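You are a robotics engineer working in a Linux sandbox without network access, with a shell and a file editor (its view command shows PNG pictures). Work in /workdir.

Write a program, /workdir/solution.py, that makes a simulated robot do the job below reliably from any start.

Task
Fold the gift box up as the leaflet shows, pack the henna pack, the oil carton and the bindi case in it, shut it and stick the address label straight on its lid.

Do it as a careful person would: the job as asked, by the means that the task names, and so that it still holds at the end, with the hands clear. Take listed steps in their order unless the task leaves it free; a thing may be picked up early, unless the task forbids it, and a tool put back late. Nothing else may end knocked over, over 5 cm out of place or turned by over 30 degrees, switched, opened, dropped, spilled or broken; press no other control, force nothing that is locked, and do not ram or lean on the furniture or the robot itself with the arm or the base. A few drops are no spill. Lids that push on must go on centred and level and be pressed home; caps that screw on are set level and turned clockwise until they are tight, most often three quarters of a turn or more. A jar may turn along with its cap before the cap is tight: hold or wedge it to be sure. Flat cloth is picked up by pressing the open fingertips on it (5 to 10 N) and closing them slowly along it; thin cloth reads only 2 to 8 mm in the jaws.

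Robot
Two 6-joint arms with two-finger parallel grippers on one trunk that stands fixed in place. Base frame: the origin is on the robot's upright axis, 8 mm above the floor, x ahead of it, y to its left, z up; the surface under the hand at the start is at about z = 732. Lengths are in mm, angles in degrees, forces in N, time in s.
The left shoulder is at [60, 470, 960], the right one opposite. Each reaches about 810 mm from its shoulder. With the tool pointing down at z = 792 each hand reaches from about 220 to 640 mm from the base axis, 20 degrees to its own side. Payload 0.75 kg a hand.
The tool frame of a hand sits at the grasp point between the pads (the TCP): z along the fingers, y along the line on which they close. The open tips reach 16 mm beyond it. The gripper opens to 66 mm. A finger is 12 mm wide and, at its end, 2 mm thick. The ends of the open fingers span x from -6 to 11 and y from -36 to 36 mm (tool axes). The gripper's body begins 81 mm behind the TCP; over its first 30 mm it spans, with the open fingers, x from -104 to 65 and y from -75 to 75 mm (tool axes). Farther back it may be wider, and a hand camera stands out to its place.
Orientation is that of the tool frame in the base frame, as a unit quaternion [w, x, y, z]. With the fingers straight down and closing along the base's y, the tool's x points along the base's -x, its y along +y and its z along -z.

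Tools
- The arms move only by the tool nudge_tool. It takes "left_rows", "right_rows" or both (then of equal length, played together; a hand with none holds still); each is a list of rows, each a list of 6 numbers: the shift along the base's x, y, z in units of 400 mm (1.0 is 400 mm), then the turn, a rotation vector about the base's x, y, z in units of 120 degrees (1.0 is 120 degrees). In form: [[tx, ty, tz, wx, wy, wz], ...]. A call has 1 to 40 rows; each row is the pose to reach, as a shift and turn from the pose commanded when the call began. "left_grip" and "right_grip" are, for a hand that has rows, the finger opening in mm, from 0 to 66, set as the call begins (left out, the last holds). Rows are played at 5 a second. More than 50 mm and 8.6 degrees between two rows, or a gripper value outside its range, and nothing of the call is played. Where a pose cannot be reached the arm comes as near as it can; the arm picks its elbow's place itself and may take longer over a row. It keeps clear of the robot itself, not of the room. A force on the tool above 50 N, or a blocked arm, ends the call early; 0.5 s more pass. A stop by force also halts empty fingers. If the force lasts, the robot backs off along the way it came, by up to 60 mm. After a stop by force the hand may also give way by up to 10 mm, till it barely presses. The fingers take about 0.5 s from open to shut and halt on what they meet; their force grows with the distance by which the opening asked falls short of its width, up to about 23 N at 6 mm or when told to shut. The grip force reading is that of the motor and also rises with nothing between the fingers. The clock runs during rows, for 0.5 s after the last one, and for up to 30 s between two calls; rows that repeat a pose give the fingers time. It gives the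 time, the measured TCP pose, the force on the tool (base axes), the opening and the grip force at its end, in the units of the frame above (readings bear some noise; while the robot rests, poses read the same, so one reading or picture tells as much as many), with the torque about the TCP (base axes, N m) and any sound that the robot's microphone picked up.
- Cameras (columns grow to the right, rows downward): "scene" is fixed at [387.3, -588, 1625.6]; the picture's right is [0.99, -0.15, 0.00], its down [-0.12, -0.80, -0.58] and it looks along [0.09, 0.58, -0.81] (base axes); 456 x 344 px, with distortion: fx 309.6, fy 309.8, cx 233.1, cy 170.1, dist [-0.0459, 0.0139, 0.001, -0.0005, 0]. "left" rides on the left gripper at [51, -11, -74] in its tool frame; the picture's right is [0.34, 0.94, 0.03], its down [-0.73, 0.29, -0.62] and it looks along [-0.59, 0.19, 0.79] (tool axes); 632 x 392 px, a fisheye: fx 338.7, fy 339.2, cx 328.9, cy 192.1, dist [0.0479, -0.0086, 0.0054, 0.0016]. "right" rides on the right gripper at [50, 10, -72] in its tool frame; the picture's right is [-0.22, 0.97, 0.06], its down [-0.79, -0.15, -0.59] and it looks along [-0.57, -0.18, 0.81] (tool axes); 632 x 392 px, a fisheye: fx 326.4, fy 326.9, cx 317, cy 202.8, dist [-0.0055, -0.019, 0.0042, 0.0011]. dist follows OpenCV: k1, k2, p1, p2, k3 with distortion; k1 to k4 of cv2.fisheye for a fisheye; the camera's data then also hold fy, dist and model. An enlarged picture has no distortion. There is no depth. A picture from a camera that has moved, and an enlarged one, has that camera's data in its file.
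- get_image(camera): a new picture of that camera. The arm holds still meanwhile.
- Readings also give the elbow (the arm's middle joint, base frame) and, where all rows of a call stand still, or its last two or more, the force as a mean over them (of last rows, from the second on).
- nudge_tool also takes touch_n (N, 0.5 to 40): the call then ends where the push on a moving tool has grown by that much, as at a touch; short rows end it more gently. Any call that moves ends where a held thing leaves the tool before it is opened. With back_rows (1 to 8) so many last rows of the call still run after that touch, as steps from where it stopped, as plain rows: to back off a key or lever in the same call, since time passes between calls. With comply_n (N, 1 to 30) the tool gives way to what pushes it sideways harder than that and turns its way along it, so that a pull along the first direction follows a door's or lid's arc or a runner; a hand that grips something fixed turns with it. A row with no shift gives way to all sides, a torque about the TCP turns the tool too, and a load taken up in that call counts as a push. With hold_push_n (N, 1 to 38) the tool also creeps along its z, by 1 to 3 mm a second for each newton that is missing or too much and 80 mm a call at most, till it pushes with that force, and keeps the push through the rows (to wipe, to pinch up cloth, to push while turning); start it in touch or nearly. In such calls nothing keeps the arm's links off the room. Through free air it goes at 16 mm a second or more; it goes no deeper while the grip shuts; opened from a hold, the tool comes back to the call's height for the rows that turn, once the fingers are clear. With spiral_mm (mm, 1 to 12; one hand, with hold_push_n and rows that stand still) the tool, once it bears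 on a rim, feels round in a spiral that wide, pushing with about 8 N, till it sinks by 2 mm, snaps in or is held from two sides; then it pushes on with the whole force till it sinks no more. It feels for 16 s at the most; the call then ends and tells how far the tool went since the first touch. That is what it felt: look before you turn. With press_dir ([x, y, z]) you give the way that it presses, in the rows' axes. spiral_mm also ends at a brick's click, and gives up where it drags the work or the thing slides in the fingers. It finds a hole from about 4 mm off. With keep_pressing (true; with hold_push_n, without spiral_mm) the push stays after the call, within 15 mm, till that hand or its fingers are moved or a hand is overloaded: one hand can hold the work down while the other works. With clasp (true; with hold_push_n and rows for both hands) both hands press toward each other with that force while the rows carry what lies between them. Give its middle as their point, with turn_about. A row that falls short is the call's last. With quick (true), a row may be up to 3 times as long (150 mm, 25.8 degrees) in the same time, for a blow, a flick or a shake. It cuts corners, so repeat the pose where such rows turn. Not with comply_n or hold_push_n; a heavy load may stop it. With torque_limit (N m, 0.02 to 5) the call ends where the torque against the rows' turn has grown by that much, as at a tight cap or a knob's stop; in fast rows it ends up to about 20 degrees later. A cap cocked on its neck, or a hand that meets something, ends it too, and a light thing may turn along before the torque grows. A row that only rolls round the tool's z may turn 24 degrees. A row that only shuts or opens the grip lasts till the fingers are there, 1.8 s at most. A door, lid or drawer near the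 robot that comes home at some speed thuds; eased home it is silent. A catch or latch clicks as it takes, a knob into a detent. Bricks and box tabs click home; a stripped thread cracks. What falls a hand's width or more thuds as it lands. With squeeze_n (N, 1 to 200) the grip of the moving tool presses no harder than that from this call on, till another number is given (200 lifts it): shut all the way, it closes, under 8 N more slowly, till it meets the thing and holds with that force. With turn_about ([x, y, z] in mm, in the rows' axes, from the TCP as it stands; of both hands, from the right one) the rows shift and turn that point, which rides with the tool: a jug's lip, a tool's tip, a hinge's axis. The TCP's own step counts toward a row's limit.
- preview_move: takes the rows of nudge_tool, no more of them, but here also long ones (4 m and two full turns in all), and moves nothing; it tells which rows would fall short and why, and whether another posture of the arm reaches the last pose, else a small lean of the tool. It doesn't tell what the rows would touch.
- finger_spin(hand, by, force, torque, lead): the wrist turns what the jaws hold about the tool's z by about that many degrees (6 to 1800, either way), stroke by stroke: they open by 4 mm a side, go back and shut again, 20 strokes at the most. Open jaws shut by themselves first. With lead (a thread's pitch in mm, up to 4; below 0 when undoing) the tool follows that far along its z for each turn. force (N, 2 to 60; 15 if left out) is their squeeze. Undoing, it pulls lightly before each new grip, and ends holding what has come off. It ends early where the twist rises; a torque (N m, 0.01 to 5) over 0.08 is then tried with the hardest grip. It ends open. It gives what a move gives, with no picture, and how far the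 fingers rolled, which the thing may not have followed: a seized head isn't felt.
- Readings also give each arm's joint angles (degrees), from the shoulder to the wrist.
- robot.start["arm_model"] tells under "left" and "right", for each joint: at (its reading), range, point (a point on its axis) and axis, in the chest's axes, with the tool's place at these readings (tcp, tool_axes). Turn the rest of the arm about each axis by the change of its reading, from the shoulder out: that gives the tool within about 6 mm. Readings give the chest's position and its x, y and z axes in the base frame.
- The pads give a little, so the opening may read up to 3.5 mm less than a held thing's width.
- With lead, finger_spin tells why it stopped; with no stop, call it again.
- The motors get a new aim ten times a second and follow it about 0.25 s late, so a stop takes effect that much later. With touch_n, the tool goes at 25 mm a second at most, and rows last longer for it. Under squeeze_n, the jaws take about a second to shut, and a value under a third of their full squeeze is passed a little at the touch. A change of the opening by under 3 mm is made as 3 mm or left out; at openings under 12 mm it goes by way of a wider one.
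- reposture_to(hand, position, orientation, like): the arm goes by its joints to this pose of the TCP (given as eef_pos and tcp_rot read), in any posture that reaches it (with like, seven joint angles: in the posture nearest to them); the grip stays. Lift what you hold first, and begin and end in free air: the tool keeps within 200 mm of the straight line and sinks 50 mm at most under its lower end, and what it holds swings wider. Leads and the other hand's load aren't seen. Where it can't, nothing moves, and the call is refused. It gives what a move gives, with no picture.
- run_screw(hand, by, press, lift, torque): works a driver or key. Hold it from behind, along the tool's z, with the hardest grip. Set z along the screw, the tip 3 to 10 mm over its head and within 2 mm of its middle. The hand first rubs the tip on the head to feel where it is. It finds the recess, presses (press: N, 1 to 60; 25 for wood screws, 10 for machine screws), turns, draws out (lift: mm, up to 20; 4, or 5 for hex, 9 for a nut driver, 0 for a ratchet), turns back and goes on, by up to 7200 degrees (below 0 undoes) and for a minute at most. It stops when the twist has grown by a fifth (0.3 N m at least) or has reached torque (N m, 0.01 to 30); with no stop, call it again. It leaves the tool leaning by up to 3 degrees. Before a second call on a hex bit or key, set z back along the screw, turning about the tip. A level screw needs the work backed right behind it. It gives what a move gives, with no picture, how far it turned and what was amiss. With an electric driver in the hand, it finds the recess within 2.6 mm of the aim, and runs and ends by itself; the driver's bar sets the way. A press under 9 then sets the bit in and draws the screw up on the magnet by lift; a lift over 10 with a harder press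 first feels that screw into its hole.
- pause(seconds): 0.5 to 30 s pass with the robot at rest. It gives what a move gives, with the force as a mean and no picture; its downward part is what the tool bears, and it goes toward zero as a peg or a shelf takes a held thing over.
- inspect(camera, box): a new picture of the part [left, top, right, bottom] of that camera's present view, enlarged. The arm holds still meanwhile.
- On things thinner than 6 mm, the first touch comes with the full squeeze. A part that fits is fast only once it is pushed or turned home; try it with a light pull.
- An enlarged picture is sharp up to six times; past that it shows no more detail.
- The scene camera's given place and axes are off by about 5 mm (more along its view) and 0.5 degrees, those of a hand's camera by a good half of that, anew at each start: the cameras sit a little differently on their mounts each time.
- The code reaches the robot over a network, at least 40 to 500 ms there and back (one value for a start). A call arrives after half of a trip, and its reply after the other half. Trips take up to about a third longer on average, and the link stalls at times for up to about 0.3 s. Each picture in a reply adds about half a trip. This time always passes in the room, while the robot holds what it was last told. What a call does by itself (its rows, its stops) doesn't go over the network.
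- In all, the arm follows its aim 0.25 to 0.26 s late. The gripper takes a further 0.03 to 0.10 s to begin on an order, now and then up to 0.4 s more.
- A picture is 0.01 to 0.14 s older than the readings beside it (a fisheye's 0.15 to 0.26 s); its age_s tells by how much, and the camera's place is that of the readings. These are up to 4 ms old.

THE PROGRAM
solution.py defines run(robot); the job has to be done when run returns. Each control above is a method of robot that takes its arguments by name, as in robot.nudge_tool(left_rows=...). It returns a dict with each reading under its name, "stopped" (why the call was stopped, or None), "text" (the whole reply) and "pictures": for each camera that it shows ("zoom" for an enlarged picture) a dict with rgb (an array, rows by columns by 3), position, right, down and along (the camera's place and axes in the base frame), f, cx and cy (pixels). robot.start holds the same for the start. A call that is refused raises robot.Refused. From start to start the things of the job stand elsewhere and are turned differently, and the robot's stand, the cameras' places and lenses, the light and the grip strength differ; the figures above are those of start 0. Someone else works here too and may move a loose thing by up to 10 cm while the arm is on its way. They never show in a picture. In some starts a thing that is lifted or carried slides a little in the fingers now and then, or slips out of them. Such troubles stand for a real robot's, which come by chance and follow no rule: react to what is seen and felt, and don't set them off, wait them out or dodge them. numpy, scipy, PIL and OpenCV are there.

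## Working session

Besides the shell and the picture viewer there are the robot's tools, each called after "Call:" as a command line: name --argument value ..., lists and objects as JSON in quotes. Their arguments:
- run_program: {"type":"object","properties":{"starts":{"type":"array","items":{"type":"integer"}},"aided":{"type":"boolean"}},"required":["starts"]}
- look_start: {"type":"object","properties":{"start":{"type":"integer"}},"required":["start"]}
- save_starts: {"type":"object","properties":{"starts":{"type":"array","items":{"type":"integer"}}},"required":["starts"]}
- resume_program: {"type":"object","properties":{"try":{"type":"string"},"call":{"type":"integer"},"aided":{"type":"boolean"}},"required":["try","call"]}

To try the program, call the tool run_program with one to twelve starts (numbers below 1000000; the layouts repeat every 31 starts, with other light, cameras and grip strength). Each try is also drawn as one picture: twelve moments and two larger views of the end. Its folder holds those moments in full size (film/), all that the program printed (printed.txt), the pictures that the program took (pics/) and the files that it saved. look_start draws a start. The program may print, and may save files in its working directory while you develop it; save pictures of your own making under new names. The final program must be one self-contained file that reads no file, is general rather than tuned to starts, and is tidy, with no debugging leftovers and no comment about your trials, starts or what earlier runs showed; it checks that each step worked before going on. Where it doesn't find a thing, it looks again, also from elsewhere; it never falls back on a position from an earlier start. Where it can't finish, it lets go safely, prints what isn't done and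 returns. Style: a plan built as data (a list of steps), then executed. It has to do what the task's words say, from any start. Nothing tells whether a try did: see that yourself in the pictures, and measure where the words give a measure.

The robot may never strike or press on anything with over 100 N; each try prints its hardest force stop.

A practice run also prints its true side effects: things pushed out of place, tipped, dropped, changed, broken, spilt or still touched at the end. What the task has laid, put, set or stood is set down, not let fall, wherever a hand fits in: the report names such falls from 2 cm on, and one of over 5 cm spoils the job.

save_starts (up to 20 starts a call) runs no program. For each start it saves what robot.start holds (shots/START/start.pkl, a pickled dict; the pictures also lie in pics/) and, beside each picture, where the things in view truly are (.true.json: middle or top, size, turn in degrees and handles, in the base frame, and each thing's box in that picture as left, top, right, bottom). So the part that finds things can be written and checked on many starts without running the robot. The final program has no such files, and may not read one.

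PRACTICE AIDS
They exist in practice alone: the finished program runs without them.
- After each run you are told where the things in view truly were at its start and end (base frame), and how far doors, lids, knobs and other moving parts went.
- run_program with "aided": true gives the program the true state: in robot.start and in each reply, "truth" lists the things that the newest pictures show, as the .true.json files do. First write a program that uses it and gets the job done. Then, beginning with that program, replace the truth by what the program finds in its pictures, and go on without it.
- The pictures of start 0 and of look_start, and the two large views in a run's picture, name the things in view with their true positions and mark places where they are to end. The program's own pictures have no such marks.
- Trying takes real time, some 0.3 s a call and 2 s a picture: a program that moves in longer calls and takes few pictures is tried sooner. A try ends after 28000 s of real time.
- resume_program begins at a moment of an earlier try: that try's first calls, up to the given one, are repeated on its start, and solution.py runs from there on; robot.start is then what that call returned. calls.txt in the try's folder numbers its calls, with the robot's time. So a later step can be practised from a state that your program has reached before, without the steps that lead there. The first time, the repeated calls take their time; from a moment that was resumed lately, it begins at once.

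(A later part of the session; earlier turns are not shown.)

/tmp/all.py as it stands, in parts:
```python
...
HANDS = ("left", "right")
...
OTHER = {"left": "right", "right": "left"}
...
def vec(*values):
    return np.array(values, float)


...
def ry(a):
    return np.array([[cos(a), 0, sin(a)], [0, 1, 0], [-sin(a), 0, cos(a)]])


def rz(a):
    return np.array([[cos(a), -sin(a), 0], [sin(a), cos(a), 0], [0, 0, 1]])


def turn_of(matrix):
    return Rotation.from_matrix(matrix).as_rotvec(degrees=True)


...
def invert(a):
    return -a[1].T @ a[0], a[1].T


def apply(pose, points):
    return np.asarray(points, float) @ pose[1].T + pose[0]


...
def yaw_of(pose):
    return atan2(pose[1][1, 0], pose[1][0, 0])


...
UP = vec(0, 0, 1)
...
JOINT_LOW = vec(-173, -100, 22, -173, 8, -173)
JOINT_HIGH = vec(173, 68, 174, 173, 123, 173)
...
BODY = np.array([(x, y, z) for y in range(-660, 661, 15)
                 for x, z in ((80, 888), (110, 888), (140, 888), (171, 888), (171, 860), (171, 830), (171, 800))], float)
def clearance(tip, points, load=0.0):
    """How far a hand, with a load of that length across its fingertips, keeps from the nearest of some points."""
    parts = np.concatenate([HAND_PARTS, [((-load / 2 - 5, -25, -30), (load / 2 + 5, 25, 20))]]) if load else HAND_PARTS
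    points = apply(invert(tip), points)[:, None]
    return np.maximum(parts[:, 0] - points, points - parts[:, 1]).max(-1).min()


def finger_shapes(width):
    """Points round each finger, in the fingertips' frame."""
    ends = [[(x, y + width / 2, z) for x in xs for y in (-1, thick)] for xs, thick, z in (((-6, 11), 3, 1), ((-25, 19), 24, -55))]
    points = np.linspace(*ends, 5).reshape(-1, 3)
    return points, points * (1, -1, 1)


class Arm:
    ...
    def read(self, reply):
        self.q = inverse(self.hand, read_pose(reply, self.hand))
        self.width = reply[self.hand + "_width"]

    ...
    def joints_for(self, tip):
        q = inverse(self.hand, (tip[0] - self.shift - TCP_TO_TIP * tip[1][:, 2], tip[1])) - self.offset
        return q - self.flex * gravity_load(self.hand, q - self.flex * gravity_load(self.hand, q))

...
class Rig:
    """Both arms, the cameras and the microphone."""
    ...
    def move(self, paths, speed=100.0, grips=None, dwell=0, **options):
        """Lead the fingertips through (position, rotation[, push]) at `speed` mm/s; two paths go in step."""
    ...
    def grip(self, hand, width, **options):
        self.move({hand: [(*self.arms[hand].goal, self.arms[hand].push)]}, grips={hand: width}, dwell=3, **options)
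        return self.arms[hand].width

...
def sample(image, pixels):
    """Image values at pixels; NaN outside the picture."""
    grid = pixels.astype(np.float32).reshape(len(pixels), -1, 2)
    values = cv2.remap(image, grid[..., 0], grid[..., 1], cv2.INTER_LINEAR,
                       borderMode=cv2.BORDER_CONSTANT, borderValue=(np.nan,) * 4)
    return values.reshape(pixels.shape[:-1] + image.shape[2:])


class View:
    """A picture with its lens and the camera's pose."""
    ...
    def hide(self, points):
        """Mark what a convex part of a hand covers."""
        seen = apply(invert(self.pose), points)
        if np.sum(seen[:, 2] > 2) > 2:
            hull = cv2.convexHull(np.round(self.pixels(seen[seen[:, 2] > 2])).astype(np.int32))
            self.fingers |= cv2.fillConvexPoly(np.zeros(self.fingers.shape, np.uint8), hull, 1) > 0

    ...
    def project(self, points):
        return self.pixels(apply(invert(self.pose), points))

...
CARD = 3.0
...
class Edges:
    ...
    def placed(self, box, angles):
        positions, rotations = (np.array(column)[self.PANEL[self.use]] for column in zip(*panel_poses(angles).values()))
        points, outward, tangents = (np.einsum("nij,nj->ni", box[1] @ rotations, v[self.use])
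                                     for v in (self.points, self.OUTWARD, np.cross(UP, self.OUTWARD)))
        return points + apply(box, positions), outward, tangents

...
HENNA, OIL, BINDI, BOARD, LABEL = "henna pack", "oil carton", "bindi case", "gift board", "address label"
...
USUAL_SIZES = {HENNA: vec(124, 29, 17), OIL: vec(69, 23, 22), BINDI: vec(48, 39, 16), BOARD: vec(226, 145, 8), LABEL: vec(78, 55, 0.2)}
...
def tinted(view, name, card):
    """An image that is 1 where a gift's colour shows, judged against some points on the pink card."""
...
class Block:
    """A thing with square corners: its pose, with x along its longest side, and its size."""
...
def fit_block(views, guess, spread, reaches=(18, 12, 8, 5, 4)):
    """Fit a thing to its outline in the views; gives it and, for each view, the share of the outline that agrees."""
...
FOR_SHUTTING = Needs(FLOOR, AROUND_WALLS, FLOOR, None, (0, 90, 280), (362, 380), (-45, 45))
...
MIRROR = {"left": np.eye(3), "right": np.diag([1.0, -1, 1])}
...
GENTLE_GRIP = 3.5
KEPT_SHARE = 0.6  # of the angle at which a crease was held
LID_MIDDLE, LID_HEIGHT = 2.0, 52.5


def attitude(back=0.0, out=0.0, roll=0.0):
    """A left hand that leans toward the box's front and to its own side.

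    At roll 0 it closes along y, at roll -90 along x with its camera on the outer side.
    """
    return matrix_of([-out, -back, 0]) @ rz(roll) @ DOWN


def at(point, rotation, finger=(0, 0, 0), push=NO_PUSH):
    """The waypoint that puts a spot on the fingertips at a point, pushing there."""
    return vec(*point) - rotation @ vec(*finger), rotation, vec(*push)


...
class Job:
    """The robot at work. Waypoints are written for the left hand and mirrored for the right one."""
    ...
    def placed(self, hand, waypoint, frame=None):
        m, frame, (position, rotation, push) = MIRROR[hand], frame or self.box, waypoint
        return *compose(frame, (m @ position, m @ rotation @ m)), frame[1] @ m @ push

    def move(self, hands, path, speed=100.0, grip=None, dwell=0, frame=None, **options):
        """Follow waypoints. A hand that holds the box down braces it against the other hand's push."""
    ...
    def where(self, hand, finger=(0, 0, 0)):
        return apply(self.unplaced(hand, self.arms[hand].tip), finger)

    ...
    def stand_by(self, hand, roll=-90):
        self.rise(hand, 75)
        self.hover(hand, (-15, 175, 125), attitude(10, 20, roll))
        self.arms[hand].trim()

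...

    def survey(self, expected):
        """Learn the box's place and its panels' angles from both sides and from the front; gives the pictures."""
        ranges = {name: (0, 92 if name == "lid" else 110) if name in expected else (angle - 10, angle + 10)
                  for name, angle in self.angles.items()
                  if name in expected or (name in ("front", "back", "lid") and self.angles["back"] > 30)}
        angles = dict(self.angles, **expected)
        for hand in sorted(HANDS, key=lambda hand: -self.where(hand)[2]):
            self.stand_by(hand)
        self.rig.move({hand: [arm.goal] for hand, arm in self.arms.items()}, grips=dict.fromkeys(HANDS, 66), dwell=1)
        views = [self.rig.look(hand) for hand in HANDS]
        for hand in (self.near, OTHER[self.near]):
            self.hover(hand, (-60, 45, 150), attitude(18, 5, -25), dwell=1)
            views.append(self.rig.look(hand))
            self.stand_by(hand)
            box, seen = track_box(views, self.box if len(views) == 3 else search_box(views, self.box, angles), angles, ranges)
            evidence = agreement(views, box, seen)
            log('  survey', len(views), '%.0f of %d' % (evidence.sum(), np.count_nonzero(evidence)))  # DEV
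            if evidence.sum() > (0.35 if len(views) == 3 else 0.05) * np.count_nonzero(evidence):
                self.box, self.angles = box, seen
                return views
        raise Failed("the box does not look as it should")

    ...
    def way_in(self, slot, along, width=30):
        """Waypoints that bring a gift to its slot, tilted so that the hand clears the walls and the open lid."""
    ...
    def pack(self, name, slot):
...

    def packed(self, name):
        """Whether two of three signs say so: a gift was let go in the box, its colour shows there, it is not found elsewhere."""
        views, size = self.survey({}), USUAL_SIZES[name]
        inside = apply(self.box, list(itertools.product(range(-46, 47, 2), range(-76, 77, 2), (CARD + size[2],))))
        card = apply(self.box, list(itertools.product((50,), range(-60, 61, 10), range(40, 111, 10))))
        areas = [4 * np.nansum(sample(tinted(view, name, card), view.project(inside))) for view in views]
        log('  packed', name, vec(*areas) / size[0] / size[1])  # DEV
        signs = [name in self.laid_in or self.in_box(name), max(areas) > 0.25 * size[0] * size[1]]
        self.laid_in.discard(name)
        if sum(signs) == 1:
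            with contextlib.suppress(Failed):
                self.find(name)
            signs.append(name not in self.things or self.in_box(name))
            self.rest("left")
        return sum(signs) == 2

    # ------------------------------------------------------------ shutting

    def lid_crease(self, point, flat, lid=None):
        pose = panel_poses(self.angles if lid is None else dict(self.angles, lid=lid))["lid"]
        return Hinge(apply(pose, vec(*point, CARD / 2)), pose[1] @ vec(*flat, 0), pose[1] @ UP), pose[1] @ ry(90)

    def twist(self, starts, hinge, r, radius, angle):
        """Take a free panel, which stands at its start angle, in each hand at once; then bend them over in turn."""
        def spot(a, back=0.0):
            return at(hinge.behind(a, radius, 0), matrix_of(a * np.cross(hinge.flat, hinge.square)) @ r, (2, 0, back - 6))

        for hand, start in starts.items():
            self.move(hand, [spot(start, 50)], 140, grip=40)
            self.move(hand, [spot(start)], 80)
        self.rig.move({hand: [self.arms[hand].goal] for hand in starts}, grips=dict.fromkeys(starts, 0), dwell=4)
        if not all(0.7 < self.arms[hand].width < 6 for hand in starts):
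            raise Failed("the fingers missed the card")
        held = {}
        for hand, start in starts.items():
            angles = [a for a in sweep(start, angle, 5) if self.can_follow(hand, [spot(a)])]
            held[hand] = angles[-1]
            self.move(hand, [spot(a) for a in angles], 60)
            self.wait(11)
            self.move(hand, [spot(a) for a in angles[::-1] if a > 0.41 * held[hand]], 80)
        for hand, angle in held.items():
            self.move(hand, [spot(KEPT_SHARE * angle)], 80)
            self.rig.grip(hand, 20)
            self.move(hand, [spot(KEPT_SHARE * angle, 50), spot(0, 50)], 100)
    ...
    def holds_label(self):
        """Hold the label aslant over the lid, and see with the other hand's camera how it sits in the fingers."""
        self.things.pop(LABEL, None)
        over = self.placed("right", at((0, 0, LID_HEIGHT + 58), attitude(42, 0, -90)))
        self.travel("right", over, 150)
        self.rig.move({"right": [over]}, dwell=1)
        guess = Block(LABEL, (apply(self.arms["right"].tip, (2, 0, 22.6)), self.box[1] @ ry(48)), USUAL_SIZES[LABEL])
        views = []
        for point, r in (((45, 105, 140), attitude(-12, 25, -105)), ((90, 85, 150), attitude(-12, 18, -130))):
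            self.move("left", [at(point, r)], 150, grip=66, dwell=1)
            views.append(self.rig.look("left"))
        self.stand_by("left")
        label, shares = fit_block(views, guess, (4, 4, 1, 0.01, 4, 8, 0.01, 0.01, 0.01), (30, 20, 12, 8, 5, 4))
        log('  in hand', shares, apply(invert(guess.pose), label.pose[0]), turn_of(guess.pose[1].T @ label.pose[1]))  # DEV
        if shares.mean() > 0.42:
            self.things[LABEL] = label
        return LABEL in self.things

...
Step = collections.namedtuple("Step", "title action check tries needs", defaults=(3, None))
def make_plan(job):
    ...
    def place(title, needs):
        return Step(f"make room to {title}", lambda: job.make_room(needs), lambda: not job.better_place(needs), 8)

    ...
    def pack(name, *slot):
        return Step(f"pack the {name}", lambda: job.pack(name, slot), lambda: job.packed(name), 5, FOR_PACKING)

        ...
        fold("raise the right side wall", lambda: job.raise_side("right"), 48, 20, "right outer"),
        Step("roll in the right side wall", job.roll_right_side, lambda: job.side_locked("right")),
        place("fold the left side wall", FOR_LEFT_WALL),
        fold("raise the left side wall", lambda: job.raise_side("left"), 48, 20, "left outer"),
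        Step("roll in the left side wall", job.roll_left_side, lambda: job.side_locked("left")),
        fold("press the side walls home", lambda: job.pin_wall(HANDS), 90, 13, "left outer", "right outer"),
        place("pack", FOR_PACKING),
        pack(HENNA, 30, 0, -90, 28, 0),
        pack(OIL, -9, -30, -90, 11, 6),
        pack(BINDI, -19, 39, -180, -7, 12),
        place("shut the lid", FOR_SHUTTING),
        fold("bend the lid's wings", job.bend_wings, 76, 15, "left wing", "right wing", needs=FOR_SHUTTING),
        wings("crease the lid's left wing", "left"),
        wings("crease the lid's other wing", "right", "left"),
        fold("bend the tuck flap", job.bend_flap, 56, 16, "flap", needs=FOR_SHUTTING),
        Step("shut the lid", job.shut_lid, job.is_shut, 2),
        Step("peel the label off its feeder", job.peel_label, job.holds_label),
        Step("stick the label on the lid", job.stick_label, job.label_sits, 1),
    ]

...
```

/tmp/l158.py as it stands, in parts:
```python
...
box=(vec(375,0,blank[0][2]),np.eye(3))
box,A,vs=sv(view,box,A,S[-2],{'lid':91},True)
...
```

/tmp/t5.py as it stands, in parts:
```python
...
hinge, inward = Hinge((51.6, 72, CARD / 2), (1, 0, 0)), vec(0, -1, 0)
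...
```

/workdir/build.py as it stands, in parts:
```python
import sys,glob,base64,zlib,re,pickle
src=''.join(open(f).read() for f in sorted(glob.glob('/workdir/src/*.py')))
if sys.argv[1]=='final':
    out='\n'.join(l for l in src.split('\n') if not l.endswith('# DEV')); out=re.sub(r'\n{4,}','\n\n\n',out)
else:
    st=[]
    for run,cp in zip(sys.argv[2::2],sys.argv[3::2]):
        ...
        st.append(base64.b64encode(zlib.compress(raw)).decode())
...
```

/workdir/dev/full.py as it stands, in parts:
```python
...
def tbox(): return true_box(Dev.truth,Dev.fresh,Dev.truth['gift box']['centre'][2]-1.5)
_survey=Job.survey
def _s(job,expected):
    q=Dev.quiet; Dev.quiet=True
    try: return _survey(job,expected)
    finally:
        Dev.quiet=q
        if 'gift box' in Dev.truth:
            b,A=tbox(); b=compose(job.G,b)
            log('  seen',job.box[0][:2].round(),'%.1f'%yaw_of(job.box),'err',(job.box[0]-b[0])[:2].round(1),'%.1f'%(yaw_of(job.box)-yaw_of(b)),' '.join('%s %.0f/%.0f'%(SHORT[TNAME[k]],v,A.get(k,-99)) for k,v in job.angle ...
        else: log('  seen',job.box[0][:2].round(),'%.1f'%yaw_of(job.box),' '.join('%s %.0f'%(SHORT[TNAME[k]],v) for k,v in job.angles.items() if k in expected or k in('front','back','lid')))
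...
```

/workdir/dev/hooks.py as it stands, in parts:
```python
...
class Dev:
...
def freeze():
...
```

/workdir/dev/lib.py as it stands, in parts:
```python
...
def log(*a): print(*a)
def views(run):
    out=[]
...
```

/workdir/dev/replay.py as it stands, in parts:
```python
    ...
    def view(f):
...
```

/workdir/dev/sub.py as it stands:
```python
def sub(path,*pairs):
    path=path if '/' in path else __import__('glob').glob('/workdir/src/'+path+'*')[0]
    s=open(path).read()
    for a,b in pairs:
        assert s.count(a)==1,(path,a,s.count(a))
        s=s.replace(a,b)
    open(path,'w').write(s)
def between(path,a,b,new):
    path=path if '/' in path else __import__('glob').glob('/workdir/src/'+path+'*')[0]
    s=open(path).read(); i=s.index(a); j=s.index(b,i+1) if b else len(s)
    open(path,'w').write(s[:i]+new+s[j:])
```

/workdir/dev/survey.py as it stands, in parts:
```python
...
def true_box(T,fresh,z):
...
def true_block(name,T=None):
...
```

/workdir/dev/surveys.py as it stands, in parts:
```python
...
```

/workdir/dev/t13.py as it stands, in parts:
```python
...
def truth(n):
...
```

View /workdir/pics/m.png

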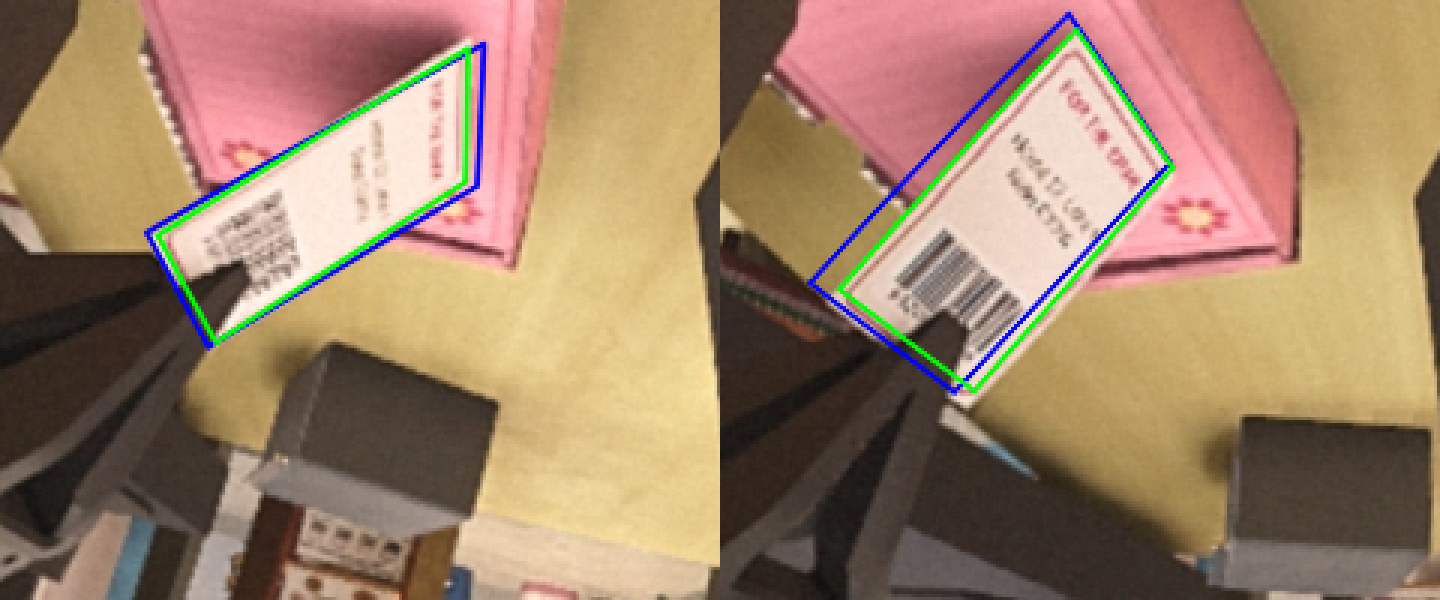

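```bash
cd /workdir && cat >> /tmp/l158.py <<'E'
vs=[view('771_left'),view('773_left')]; [v.hide(apply(over,f)) for v in vs for f in finger_shapes(0)]
for sz in (0.5,0.3,0.2,0.01):
    label, shares = fit_block(vs, guess, (4, 4, sz, 0.01, 4, 8, 0.01, 0.01, 0.01), (30, 20, 12, 8, 5, 4))
    print(sz,shares, apply(invert(guess.pose), label.pose[0]), turn_of(guess.pose[1].T @ label.pose[1]))
E
python3 /tmp/l158.py | tail -4
cat > dev/evalhand.py <<'E'
exec(open('/workdir/dev/lib.py').read())
R=[]
for run in sorted(sum((glob.glob('/workdir/runs/%s_start*'%r) for r in('109','118','101','095')),[])):
    S=pickle.load(open(run+'/states.pkl','rb')); cps=[k for k in ('s26','s27','s28') if k in S]
    for cp in cps[::-1]:
        st=pickle.loads(S[cp]); th=st['job']['things']
        if LABEL in th and st['arms']['right']['width']<5 and abs(th[LABEL][1][1][2,0])>0.5: break
    else: continue
    vs=[v for v in views(run.split('/')[-1]) if v.d['call']<=st['calls']][-2:]; d=vs[-1].d; box=d['box']
    guess=Block(LABEL,(apply(d['tips']['right'],(2,0,22.6)),box[1]@ry(48)),USUAL_SIZES[LABEL])
    line=[l for l in open(run+'/log.txt') if l.startswith('  label')]
    if not line: continue
    end=[float(x) for x in re.findall(r'-?\d+\.?\d*(?:e-?\d+)?',line[-1])][2:]
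    row=[]
    for sz in (1,0.3,0.01):
        l,sh=fit_block(vs,guess,(4,4,sz,0.01,4,8,0.01,0.01,0.01),(30,20,12,8,5,4)); row.append([*apply(invert(guess.pose),l.pose[0]),turn_of(guess.pose[1].T@l.pose[1])[2],sh.mean()])
    row=np.array(row); print(run[-11:],row[0],row[1],row[2],'end',np.round([end[0]-2,end[1],end[3]],1))
    R.append([[end[0]-2+row[0,0]-r[0],end[1]+row[0,1]-r[1],end[3]+row[0,3]-r[3],r[4]] for r in list(row)+[np.zeros(5)]])
R=np.array(R); print(R.mean(0),R.std(0),np.abs(R).max(0),R.min(0)[:,3],sep='\n')
E
python3 dev/evalhand.py
```

```text
0.5 [0.75 0.66] [  2.19 -11.14  -6.97] [-0.    1.75  0.52]
0.3 [0.75 0.66] [  2.2  -11.14  -6.97] [-0.    1.78  0.51]
0.2 [0.75 0.66] [  2.21 -11.17  -7.  ] [-0.    1.73  0.54]
0.01 [0.32 0.81] [-0.58 -5.88 -0.  ] [-0.    1.72  0.  ]
095_start39 [ 4.39 -1.74 -0.53  0.48  0.85] [ 4.23 -1.35 -0.16  0.37  0.85] [ 4.16 -1.2  -0.    0.34  0.85] end [-0.   2.3 -0.3]
095_start45 [ 1.39  0.14 -1.02  1.79  0.79] [ 1.27  0.39 -0.8   1.72  0.78] [ 0.95  1.22 -0.    1.39  0.78] end [-0.2  0.8 -0.7]
095_start66 [ 3.17  1.17 -1.91 -0.29  0.84] [ 3.16  1.21 -1.86 -0.3   0.84] [ 2.44  3.07 -0.   -0.87  0.83] end [-0.2  0.4  0. ]
095_start67 [-1.05  0.43 -0.91  1.15  0.84] [-1.3   1.01 -0.33  0.96  0.82] [-1.46  1.34 -0.    0.87  0.82] end [ 1.   0.9 -0.7]
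095_start68 [ 2.38  1.93 -1.19 -0.16  0.83] [ 2.33  2.1  -1.02 -0.25  0.83] [ 1.92  3.15 -0.   -0.65  0.83] end [-0.5 -1.  -0.3]
095_start69 [1.91 1.61 0.11 0.64 0.82] [1.94 1.52 0.03 0.67 0.82] [1.96 1.49 0.   0.67 0.82] end [ 1.1 -0.5  0.2]
095_start70 [ 5.14 -0.49 -1.3   0.87  0.81] [ 5.02 -0.34 -1.14  0.87  0.82] [ 4.1   0.69 -0.    1.26  0.78] end [-0.7  1.3  0.4]
095_start71 [ 2.58 -1.12 -1.77  0.45  0.81] [ 2.55 -1.08 -1.72  0.43  0.82] [ 1.95  0.62 -0.   -0.33  0.82] end [ 1.4  1.5 -0.3]
095_start72 [ 1.92  1.22 -0.24 -0.22  0.85] [ 1.91  1.41 -0.07 -0.41  0.85] [ 1.9   1.49 -0.   -0.45  0.85] end [ 1.  -0.6 -0.6]
095_start73 [1.2  1.36 0.04 0.91 0.85] [1.21 1.33 0.01 0.92 0.85] [1.22 1.32 0.   0.93 0.85] end [-0.  -0.5 -0.1]
095_start74 [ 3.54 -0.24 -2.18  0.14  0.8 ] [ 3.53 -0.21 -2.16  0.12  0.8 ] [ 3.15  2.55 -0.   -0.    0.79] end [-0.3  1.2 -0.9]
095_start76 [ 0.59  1.57 -0.71  0.73  0.83] [ 0.32  2.08 -0.18  0.59  0.82] [ 0.23  2.26 -0.    0.55  0.82] end [ 1.6 -0.7 -0.4]
101_start20 [-1.19 -2.4   0.42 -0.39  0.8 ] [-1.09 -2.75  0.1  -0.34  0.79] [-1.04 -2.87  0.   -0.37  0.8 ] end [-0.3  2.4 -0.7]
109_start29 [ 1.7   0.34 -0.04 -0.03  0.86] [ 1.69  0.37 -0.01 -0.05  0.86] [ 1.69  0.38  0.   -0.05  0.86] end [-1.3 -1.7 -0.8]
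109_start51 [-0.09 -2.52 -0.56  0.76  0.83] [-0.23 -2.1  -0.17  0.64  0.83] [-0.31 -1.93 -0.    0.65  0.83] end [ 1.6  1.7 -1.1]
109_start52 [ 2.67 -2.33 -0.38  0.88  0.87] [ 2.56 -2.06 -0.09  0.81  0.87] [ 2.51 -1.96 -0.    0.8   0.87] end [-2.3 -0.9 -0.4]
109_start53 [ 2.46  1.35 -0.96  0.65  0.85] [ 2.35  1.66 -0.65  0.52  0.84] [ 2.18  2.31 -0.    0.12  0.83] end [-2.7 -2.1 -0.5]
109_start54 [ 0.78  2.33 -0.56 -0.2   0.83] [ 0.65  2.73 -0.19 -0.33  0.83] [ 0.6   2.93 -0.   -0.42  0.84] end [-1.4 -2.9 -0.6]
109_start56 [ 3.67 -0.04 -1.44  0.7   0.83] [ 3.66  0.04 -1.37  0.69  0.82] [ 3.13  1.46 -0.    0.23  0.8 ] end [-1.2  0.6 -0.7]
109_start57 [-1.33  0.64 -0.57  1.12  0.82] [-1.51  1.08 -0.14  0.95  0.82] [-1.54  1.23 -0.    0.86  0.82] end [-0.6 -0.  -0.3]
109_start59 [ 1.43  0.55 -1.05  0.54  0.84] [ 1.34  0.81 -0.77  0.46  0.84] [ 1.08  1.49 -0.    0.2   0.82] end [ 0.  -0.3  0.3]
109_start60 [ 4.04 -0.22 -0.36  0.7   0.8 ] [ 3.93  0.09 -0.07  0.48  0.79] [ 3.91  0.13 -0.    0.43  0.79] end [-0.2 -1.7 -0.7]
109_start61 [ 2.61 -1.9  -0.4   0.29  0.85] [ 2.49 -1.57 -0.11  0.16  0.83] [ 2.47 -1.44 -0.    0.14  0.83] end [-2.4  1.  -0.9]
18_start117 [ 2.05  1.09 -0.2   0.01  0.84] [ 1.99  1.25 -0.05 -0.03  0.83] [ 2.    1.31  0.   -0.06  0.82] end [-1.6 -2.1 -0.4]
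18_start128 [ 2.79  2.25 -0.72 -1.04  0.84] [ 2.62  2.71 -0.27 -1.22  0.84] [ 2.49  3.   -0.   -1.3   0.84] end [-2.8 -2.3 -0.1]
[[-0.45 -0.13 -0.41  0.83]
 [-0.36 -0.34 -0.33  0.83]
 [-0.16 -0.89 -0.19  0.82]
 [ 1.5   0.07  0.01  0.  ]]
[[1.27 1.46 0.37 0.02]
 [1.27 1.53 0.36 0.02]
 [1.32 1.47 0.42 0.02]
 [1.77 1.12 0.7  0.  ]]
[[2.8  2.87 1.13 0.87]
 [2.63 3.27 1.01 0.87]
 [2.49 3.47 1.01 0.87]
 [4.44 3.23 1.22 0.  ]]
[0.79 0.78 0.78 0.  ]
```

```bash
cd /workdir && python3 - <<'E'
exec(open('/workdir/dev/sub.py').read())
sub('65',("fit_block(views, guess, (4, 4, 1, 0.01, 4, 8,","fit_block(views, guess, (4, 4, 0.01, 0.01, 4, 8,"))
sub('52',("def survey(self, expected):","def survey(self, expected, in_front=None):"),
 ("        for hand in (self.near, OTHER[self.near]):\n","        for hand in sorted(HANDS, key=lambda hand: hand != (in_front or self.near)):\n"))
sub('50',("LID_MIDDLE, LID_HEIGHT = 2.0, 52.5\n","LID_MIDDLE, LID_HEIGHT = 2.0, 52.5\nWING_FACE = 75.5  # from the box's middle\nFLOOR_GRID = np.moveaxis(np.mgrid[-46:47, -80:81, 0:1][..., 0], 0, -1)\n"))
sub('60',('''    def packed(self, name):''','''    def colour_map(self, view, name):
        """Where over the box's floor a gift's colour shows, at the height of its top."""
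        tops = apply(self.box, FLOOR_GRID.reshape(-1, 3) + (CARD + USUAL_SIZES[name][2]) * UP)
        card = apply(self.box, list(itertools.product((50,), range(-60, 61, 10), range(40, 111, 10))))
        return sample(tinted(view, name, card), view.project(tops)).reshape(FLOOR_GRID.shape[:2]) > 0.5

    def packed(self, name):'''),
('''        views, size = self.survey({}), USUAL_SIZES[name]
        inside = apply(self.box, list(itertools.product(range(-46, 47, 2), range(-76, 77, 2), (CARD + size[2],))))
        card = apply(self.box, list(itertools.product((50,), range(-60, 61, 10), range(40, 111, 10))))
        areas = [4 * np.nansum(sample(tinted(view, name, card), view.project(inside))) for view in views]
''','''        areas, size = [self.colour_map(view, name).sum() for view in self.survey({})], USUAL_SIZES[name]
'''),
('''        return sum(signs) == 2
''','''        return sum(signs) == 2

    def oil_patch(self):
        """The x and y of the points that the packed oil carton covers, mirrored as for the right hand."""
        shown = self.colour_map(self.survey({}, "right")[2], OIL)
        patches, _ = ndi.label(ndi.binary_opening(ndi.binary_fill_holes(shown), np.ones((5, 5))))
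        largest = 1 + np.argmax(np.bincount(patches.ravel(), minlength=2)[1:])
        return (FLOOR_GRID[patches == largest] @ MIRROR["right"]).T[:2]

    def clear_wing(self):
        """If the oil carton lies where the lid's wing comes down, take it by its sides and slide it inward."""
        x, y = self.oil_patch()
        log('  oil', y.min(initial=99), y.max(initial=0), x.max(initial=-99), len(x))  # DEV
        if np.all(y < WING_FACE - 1):
            return
        middle = y.max() - USUAL_SIZES[OIL][0] / 2
        back = np.max(x[np.abs(y - middle) < 8], initial=-5)
        way_down, way_up = (self.way_in((back - 13.5, place, -90, 11, 0), 0, 40) for place in (middle, 30))
        self.move("right", way_down[:4], 100, grip=34, dwell=1)
        self.move("right", way_down[4:], 40, dwell=1)
        self.move("right", way_down[-1:], grip=0, dwell=6, squeeze_n=GENTLE_GRIP)
        self.move("right", way_up[-1:], 15, dwell=1)
        self.rig.grip("right", 35, squeeze_n=200)
        self.move("right", way_up[3:4], 40)
        self.move("right", way_up[2::-1], 140)

    def wing_has_room(self):
        return np.all(self.oil_patch()[1] < WING_FACE + 1)
'''))
sub('70',("pack(OIL, -9, -30, -90, 11, 6),","pack(OIL, -9, -32, -90, 11, 6),"),
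("""        place("shut the lid", FOR_SHUTTING),
""","""        Step("keep the oil carton clear of the lid's wing", job.clear_wing, job.wing_has_room),
        place("shut the lid", FOR_SHUTTING),
"""))
E
cat > dev/forced.py <<'E'
E
cat dev/full.py > dev/forced.py; cat >> dev/forced.py <<'E'
_pack=Job.pack
def _p(job,name,slot):
    if name==OIL: slot=(slot[0],-(73-true_block(OIL).size[0]/2),*slot[2:])
    return _pack(job,name,slot)
Job.pack=_p
def gifts(job,tag):
    b=tbox()[0]
    log('  GIFTS',tag,*['%s x%s y%s t%s'%(n[:3],np.round([c[:,0].min(),c[:,0].max()]),np.round([c[:,1].min(),c[:,1].max()]),Dev.truth[n].get('tilt')) for n in (OIL,HENNA,BINDI) for c in [apply(invert(b),true_block(n).corners)]],b[0][:2].round(1),round(yaw_of(b),1))
_op=Job.oil_patch
def _o(job):
    x,y=_op(job); gifts(job,'seen end %d back %d'%(y.max(initial=0),x.max(initial=-99))); return x,y
Job.oil_patch=_o
_cw=Job.clear_wing
def _c(job):
    global WING_FACE
    if not getattr(job,'forced',0):
        job.forced=1; w=job.way_in; WING_FACE=0; n=[0]
        def wi(slot,*a):
            n[0]+=1
            return w(slot if n[0]==1 else (slot[0],79-true_block(OIL).size[0]/2+ (true_block(OIL).size[0]-69)/2,*slot[2:]),*a)
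        job.way_in=wi; st=freeze.__globals__['freeze']; freeze.__globals__['freeze']=lambda:b''
        try: _cw(job)
        finally: WING_FACE=75.5; del job.way_in; st.__globals__['freeze']=st
    return _cw(job)
Job.clear_wing=_c
E
cat > /tmp/t.py <<'E'
exec(open('/workdir/dev/lib.py').read())
D=pickle.load(open('/tmp/inbox.pkl','rb')); E=[]; AR=[]
for d in D:
    vs=[]
    for x in d['views']:
        v=View(dict(x['lens'],rgb=cv2.imdecode(x['png'],1)),x['pose']); [v.hide(apply(x['tips'][h],f)) for h in HANDS for f in finger_shapes(x['widths'][h])]; vs.append(v)
    job=Job.__new__(Job); job.box=d['box']; job.survey=lambda *a:vs
    AR.append([max(job.colour_map(v,n).sum() for v in vs)/np.prod(USUAL_SIZES[n][:2]) for n in (HENNA,OIL,BINDI)])
    if x['cam']!='right': continue
    tb,_=true_box(d['truth'],x['fresh'],d['truth']['gift box']['centre'][2]-1.5); c=apply(invert(tb),true_block(OIL,d['truth']).corners)
    X,Y=job.oil_patch(); mid=Y.max()-34.5; back=np.max(X[np.abs(Y-mid)<8],initial=-5)
    E.append([Y.max()+c[:,1].min(),back-np.sort(c[:,0])[-4:].mean()])
E=np.array(E); print(len(E),E.mean(0),E.std(0),E.min(0),E.max(0)); print(np.min(AR,0),np.mean(AR,0))
E
python3 /tmp/t.py; cat dev/hooks.py | grep -n "_survey(job" ; sed -i 's/def _s(job,expected):/def _s(job,expected,*a):/; s/try: return _survey(job,expected)/try: return _survey(job,expected,*a)/' dev/full.py dev/forced.py; grep -n "_survey(job" dev/full.py dev/forced.py; ls dev
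```

```text
34 [-0.04  1.57] [0.8  1.27] [-2.16 -1.69] [1.68 3.93]
[0.5  0.56 0.4 ] [0.87 1.42 0.85]
dev/full.py:6:    try: return _survey(job,expected,*a)
dev/forced.py:6:    try: return _survey(job,expected,*a)
base0.py
base1.py
beforeafter.py
blank.py
boardfit.py
cal.pkl
cam.py
dry.py
dryfull.py
dryslide.py
e1.py
e2.py
e3.py
e4.py
e5.py
e6.py
e60.py
e61.py
e62.py
e63.py
e64.py
e65.py
e66.py
e67.py
e68.py
e69.py
e7.py
e70.py
e71.py
evalhand.py
evalmask.py
forced.py
full.py
goff.py
grips.py
gtrace.py
hooks.py
inbox.py
inbox_data.py
inbox_eval.py
jumps.py
kin.py
label_lay.py
labfit.py
labv.py
lib.py
margins.py
model.py
packv.py
pinch.py
probe.py
probel.py
probem.py
pry.py
replay.py
roll.py
roll2.py
slots.py
solution_098.py
solution_100.py
solution_112.py
solution_115.py
solution_123.py
solution_127.py
solution_135.py
state128.py
stats.py
steps.pkl
sub.py
survey.py
surveys.py
t1.py
t10.py
t11.py
t12.py
t13.py
t14.py
t15.py
t16.py
t17.py
t18.py
t19.py
t2.py
t20.py
t21.py
t22.py
t23.py
t24.py
t25.py
t26.py
t27.py
t28.py
t29.py
t3.py
t4.py
t40.py
t41.py
t42.py
t43.py
t44.py
t5.py
t6.py
t7.py
t8.py
t9.py
tint.py
tint2.py
tint3.py
verify.py
```

```bash
cd /workdir && python3 - <<'E'
exec(open('/workdir/dev/sub.py').read())
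sub('60',("back - 13.5","back - 14.5"))
s=open('dev/forced.py').read().replace("Job.pack=_p\n",""); open('dev/forced.py','w').write(s)
E
grep -n "def better_place" -A32 src/54_place.py; cat > /tmp/t.py <<'E'
exec(open('/workdir/dev/lib.py').read())
class Rb: start=pickle.load(open('/workdir/shots/0/start.pkl','rb'))
job=Job(Rig(Rb)); a=job.arms['right']
for z in (728,752):
  for x in (358,390):
    for y in (-70,0,50):
        o=[]
        for yaw in (-10,0,10):
            job.box=(vec(x,y,z),rz(yaw)); W=job.way_in((-4,44,-90,11,0),0,40)+job.way_in((-4,30,-90,11,0),0,40)+[at((-60,45,150),attitude(18,5,-25))]
            P=[job.placed('right',w)[:2] for w in W]; Q=np.array([a.joints_for(p) for p in P]); m=np.minimum(Q-JOINT_LOW,JOINT_HIGH-Q)
            o.append('m%5.1f (w%d j%d) c%3.0f'%(m.min(),*np.unravel_index(m.argmin(),m.shape),min(clearance(p,BODY) for p in P[:-1])))
        print(z,x,y,*o,sep='  ')
E
python3 /tmp/t.py
```

```text
10:    def better_place(self, needs):
11-        """A clearly better place for the box than its present one, or None. A blank that is hard to slide gets more leeway."""
12-        low, high = (np.vstack([edge_points(outline, 10)[0] * share for share in (0.6, 1)]) for outline in (needs.low, needs.high))
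13-        footing = [(x, y, 0) for x, y in needs.footing]
14-        inland = np.array([rz(slant)[:, 0] for slant in sweep(-TABLE_SLANT, TABLE_SLANT, 1)]).T
15-        table_edges = (apply(self.first_place, edge_points(OUTLINE, 5)[0]) @ inland).min(0)
16-
17-        def cost(pose):
18-            (x, y, _), yaw, hand = pose[0], yaw_of(pose), needs.hand or nearer_hand(pose)
19-            stretch = np.linalg.norm(apply(pose, MIRROR[hand] @ needs.wrist) - shoulder(hand))
20-            overhang = (table_edges - apply(pose, footing) @ inland).max()
21-            faults = ((needs.xs[0] - x, 2.5), (x - needs.xs[1], 0.4), (needs.ys[0] - y, 1.5), (y - needs.ys[1], 1.5), (abs(y), 0.05),
22-                      (abs(yaw), 0.5), (abs(yaw + 2) - 6, 3), (stretch - 565, 1.5), (overhang - 3, 2.5),
23-                      (14 - self.room(pose, low, high), 3))
24-            return sum(weight * max(0, fault) for fault, weight in faults)
25-
26-        places = itertools.product(range(339, 406, 6), range(-100, 101, 5), (-12, -8, -4, 0, 4))
27-        best = min(((vec(x, y, self.box[0][2]), rz(yaw)) for x, y, yaw in places),
28-                   key=lambda pose: cost(pose) + 0.1 * abs(pose[0][0] - 375))
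29-        log('  place', best[0], round(yaw_of(best)), 'cost %.0f now %.0f' % (cost(best), cost(self.box)))  # DEV
30-        return best if cost(best) + 16 + (0 if self.clicked else 2 * self.slides ** 2) < cost(self.box) else None
31-
32-    def make_room(self, needs):
33-        self.survey({})
34-        start, place = self.box, self.better_place(needs)
35-        if place:
36-            (self.drag_box if self.clicked else self.slide_blank)(place)
37-            self.survey({})
38-            self.clings |= apart(start, self.box) < 0.35 * apart(start, place)
39-
40-    def drag_box(self, place):
41-        """Draw the box to a place by a finished side wall."""
42-        hand = nearer_hand(blend(self.box, place, 0.5)) if "left" in self.clicked else "right"
728  358  -70  m 29.9 (w12 j1) c 24  m 27.0 (w0 j4) c 58  m 25.0 (w0 j4) c 61
728  358  0  m 20.7 (w12 j1) c 23  m 21.6 (w12 j1) c 58  m 22.1 (w12 j1) c 60
728  358  50  m 11.9 (w12 j1) c 24  m 13.1 (w12 j1) c 58  m 13.9 (w12 j1) c 61
728  390  -70  m 27.3 (w12 j1) c 50  m 27.7 (w0 j4) c 89  m 26.3 (w0 j4) c 86
728  390  0  m 17.8 (w12 j1) c 51  m 18.6 (w12 j1) c 89  m 19.2 (w12 j1) c 88
728  390  50  m  8.0 (w12 j1) c 50  m  9.4 (w12 j1) c 89  m 10.2 (w12 j1) c 86
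752  358  -70  m 32.9 (w12 j1) c 28  m 31.7 (w0 j4) c 64  m 29.6 (w0 j4) c 65
752  358  0  m 23.3 (w12 j1) c 29  m 24.2 (w12 j1) c 64  m 24.8 (w12 j1) c 66
752  358  50  m 14.3 (w12 j1) c 28  m 15.5 (w12 j1) c 64  m 16.4 (w12 j1) c 65
752  390  -70  m 30.2 (w12 j1) c 56  m 30.8 (w12 j1) c 95  m 30.7 (w0 j4) c 93
752  390  0  m 20.3 (w12 j1) c 55  m 21.2 (w12 j1) c 95  m 21.7 (w12 j1) c 92
752  390  50  m 10.3 (w12 j1) c 56  m 11.7 (w12 j1) c 95  m 12.6 (w12 j1) c 93
```

```bash
cd /workdir && cat dev/dry.py | head -30; cat > /tmp/t.py <<'E'
exec(open('/workdir/dev/dry.py').read().split('\nif __name__')[0]) if False else None
exec(open('/workdir/dev/lib.py').read())
class Rb: start=pickle.load(open('/workdir/shots/0/start.pkl','rb'))
job=Job(Rig(Rb)); job.box=(vec(375,-10,740),rz(3))
def play(self,call):
    for a in self.arms.values(): a.q=a.aim
    self.reply={'stopped':None,'text':''}; print({k:(len(v) if isinstance(v,list) else v) for k,v in call.items()},job.where('right'))
Rig.play=play
job.stand_by('right')
g=np.mgrid[-15:11,8:79].reshape(2,-1); job.oil_patch=lambda:g
job.clear_wing(); print(job.wing_has_room())
job.oil_patch=lambda:(FLOOR_GRID[np.zeros(FLOOR_GRID.shape[:2],bool)]@MIRROR['right']).T[:2]; job.clear_wing(); print(job.wing_has_room())
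E
python3 /tmp/t.py && python3 build.py forced
```

```text
# dry run of an experiment with ideal motion: reach, plate, hand-hand and table clearances; draws moments
exec(open('/workdir/dev/lib.py').read()); exec(open('/workdir/dev/model.py').read())
exec(open('/workdir/dev/survey.py').read())
SHOTS=[]; VERBOSE=True; WORST={}
def log(*a): pass
def checkpoint(*a): pass
def snap(*a,**k): pass
def tstate(): return ''
def tchange(): return ''
def relocate(job): pass
class Dev: truth=pickle.loads(pickle.load(open('/workdir/runs/049_start1/states.pkl','rb'))['sides'])['truth']
Rig.look=lambda *a:None
class FakeRobot:
    def pause(s,**k): return {}
def dry_job(x=380,y=0,yaw=0,z=742,state=None):
    rig=Rig.__new__(Rig); rig.robot=FakeRobot(); rig.arms={}; rig.reply=__import__('collections').defaultdict(lambda:None,text='')
    st=state or pickle.loads(pickle.load(open('/workdir/runs/006_start1/states.pkl','rb'))['cal']); rig.mounts=st['rig']['mounts']
    for h in HANDS:
        a=rig.arms[h]=Arm.__new__(Arm); a.__dict__.update(st['arms'][h])
    job=Job(rig); job.box=(vec(x,y,z),rz(yaw)); rig.job=job
    if state: job.__dict__.update(st['job']); job.things={n:Block(*b) for n,b in job.things.items()}
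    return job
def _rows(self,steps):
    self.todo=steps; return []
def _play(self,call):
    import inspect
    who='/'.join(f.function for f in inspect.stack(0)[2:7] if f.function not in('move','<module>','experiment','<lambda>','dry','_m','one','mapstar','worker','run'))
    hs=[h for h in HANDS if h+'_rows' in call]; res={}
    cards={n:apply(p,edge_points(PANELS[n][3],8)[0]+1.5*UP) for n,p in panel_poses(self.job.angles).items()}
    def note(k,v):
{'right_rows': 18} [-15. 175. 125.]
  oil 8 78 10 1846
{'right_rows': 16, 'right_grip': 34.0} [-11.18  43.5   50.17]
{'right_rows': 7} [-4.5  43.5  15.82]
{'right_rows': 7, 'right_grip': 0.0, 'squeeze_n': 3.5} [-4.5  43.5  15.82]
{'right_rows': 6} [-4.5  30.   15.82]
{'right_rows': 4, 'right_grip': 35.0, 'squeeze_n': 200} [-4.5  30.   15.82]
{'right_rows': 5} [-11.18  30.    50.17]
{'right_rows': 9} [-30. 185. 100.]
False
  oil 99.0 0.0 -99.0 0
True
```

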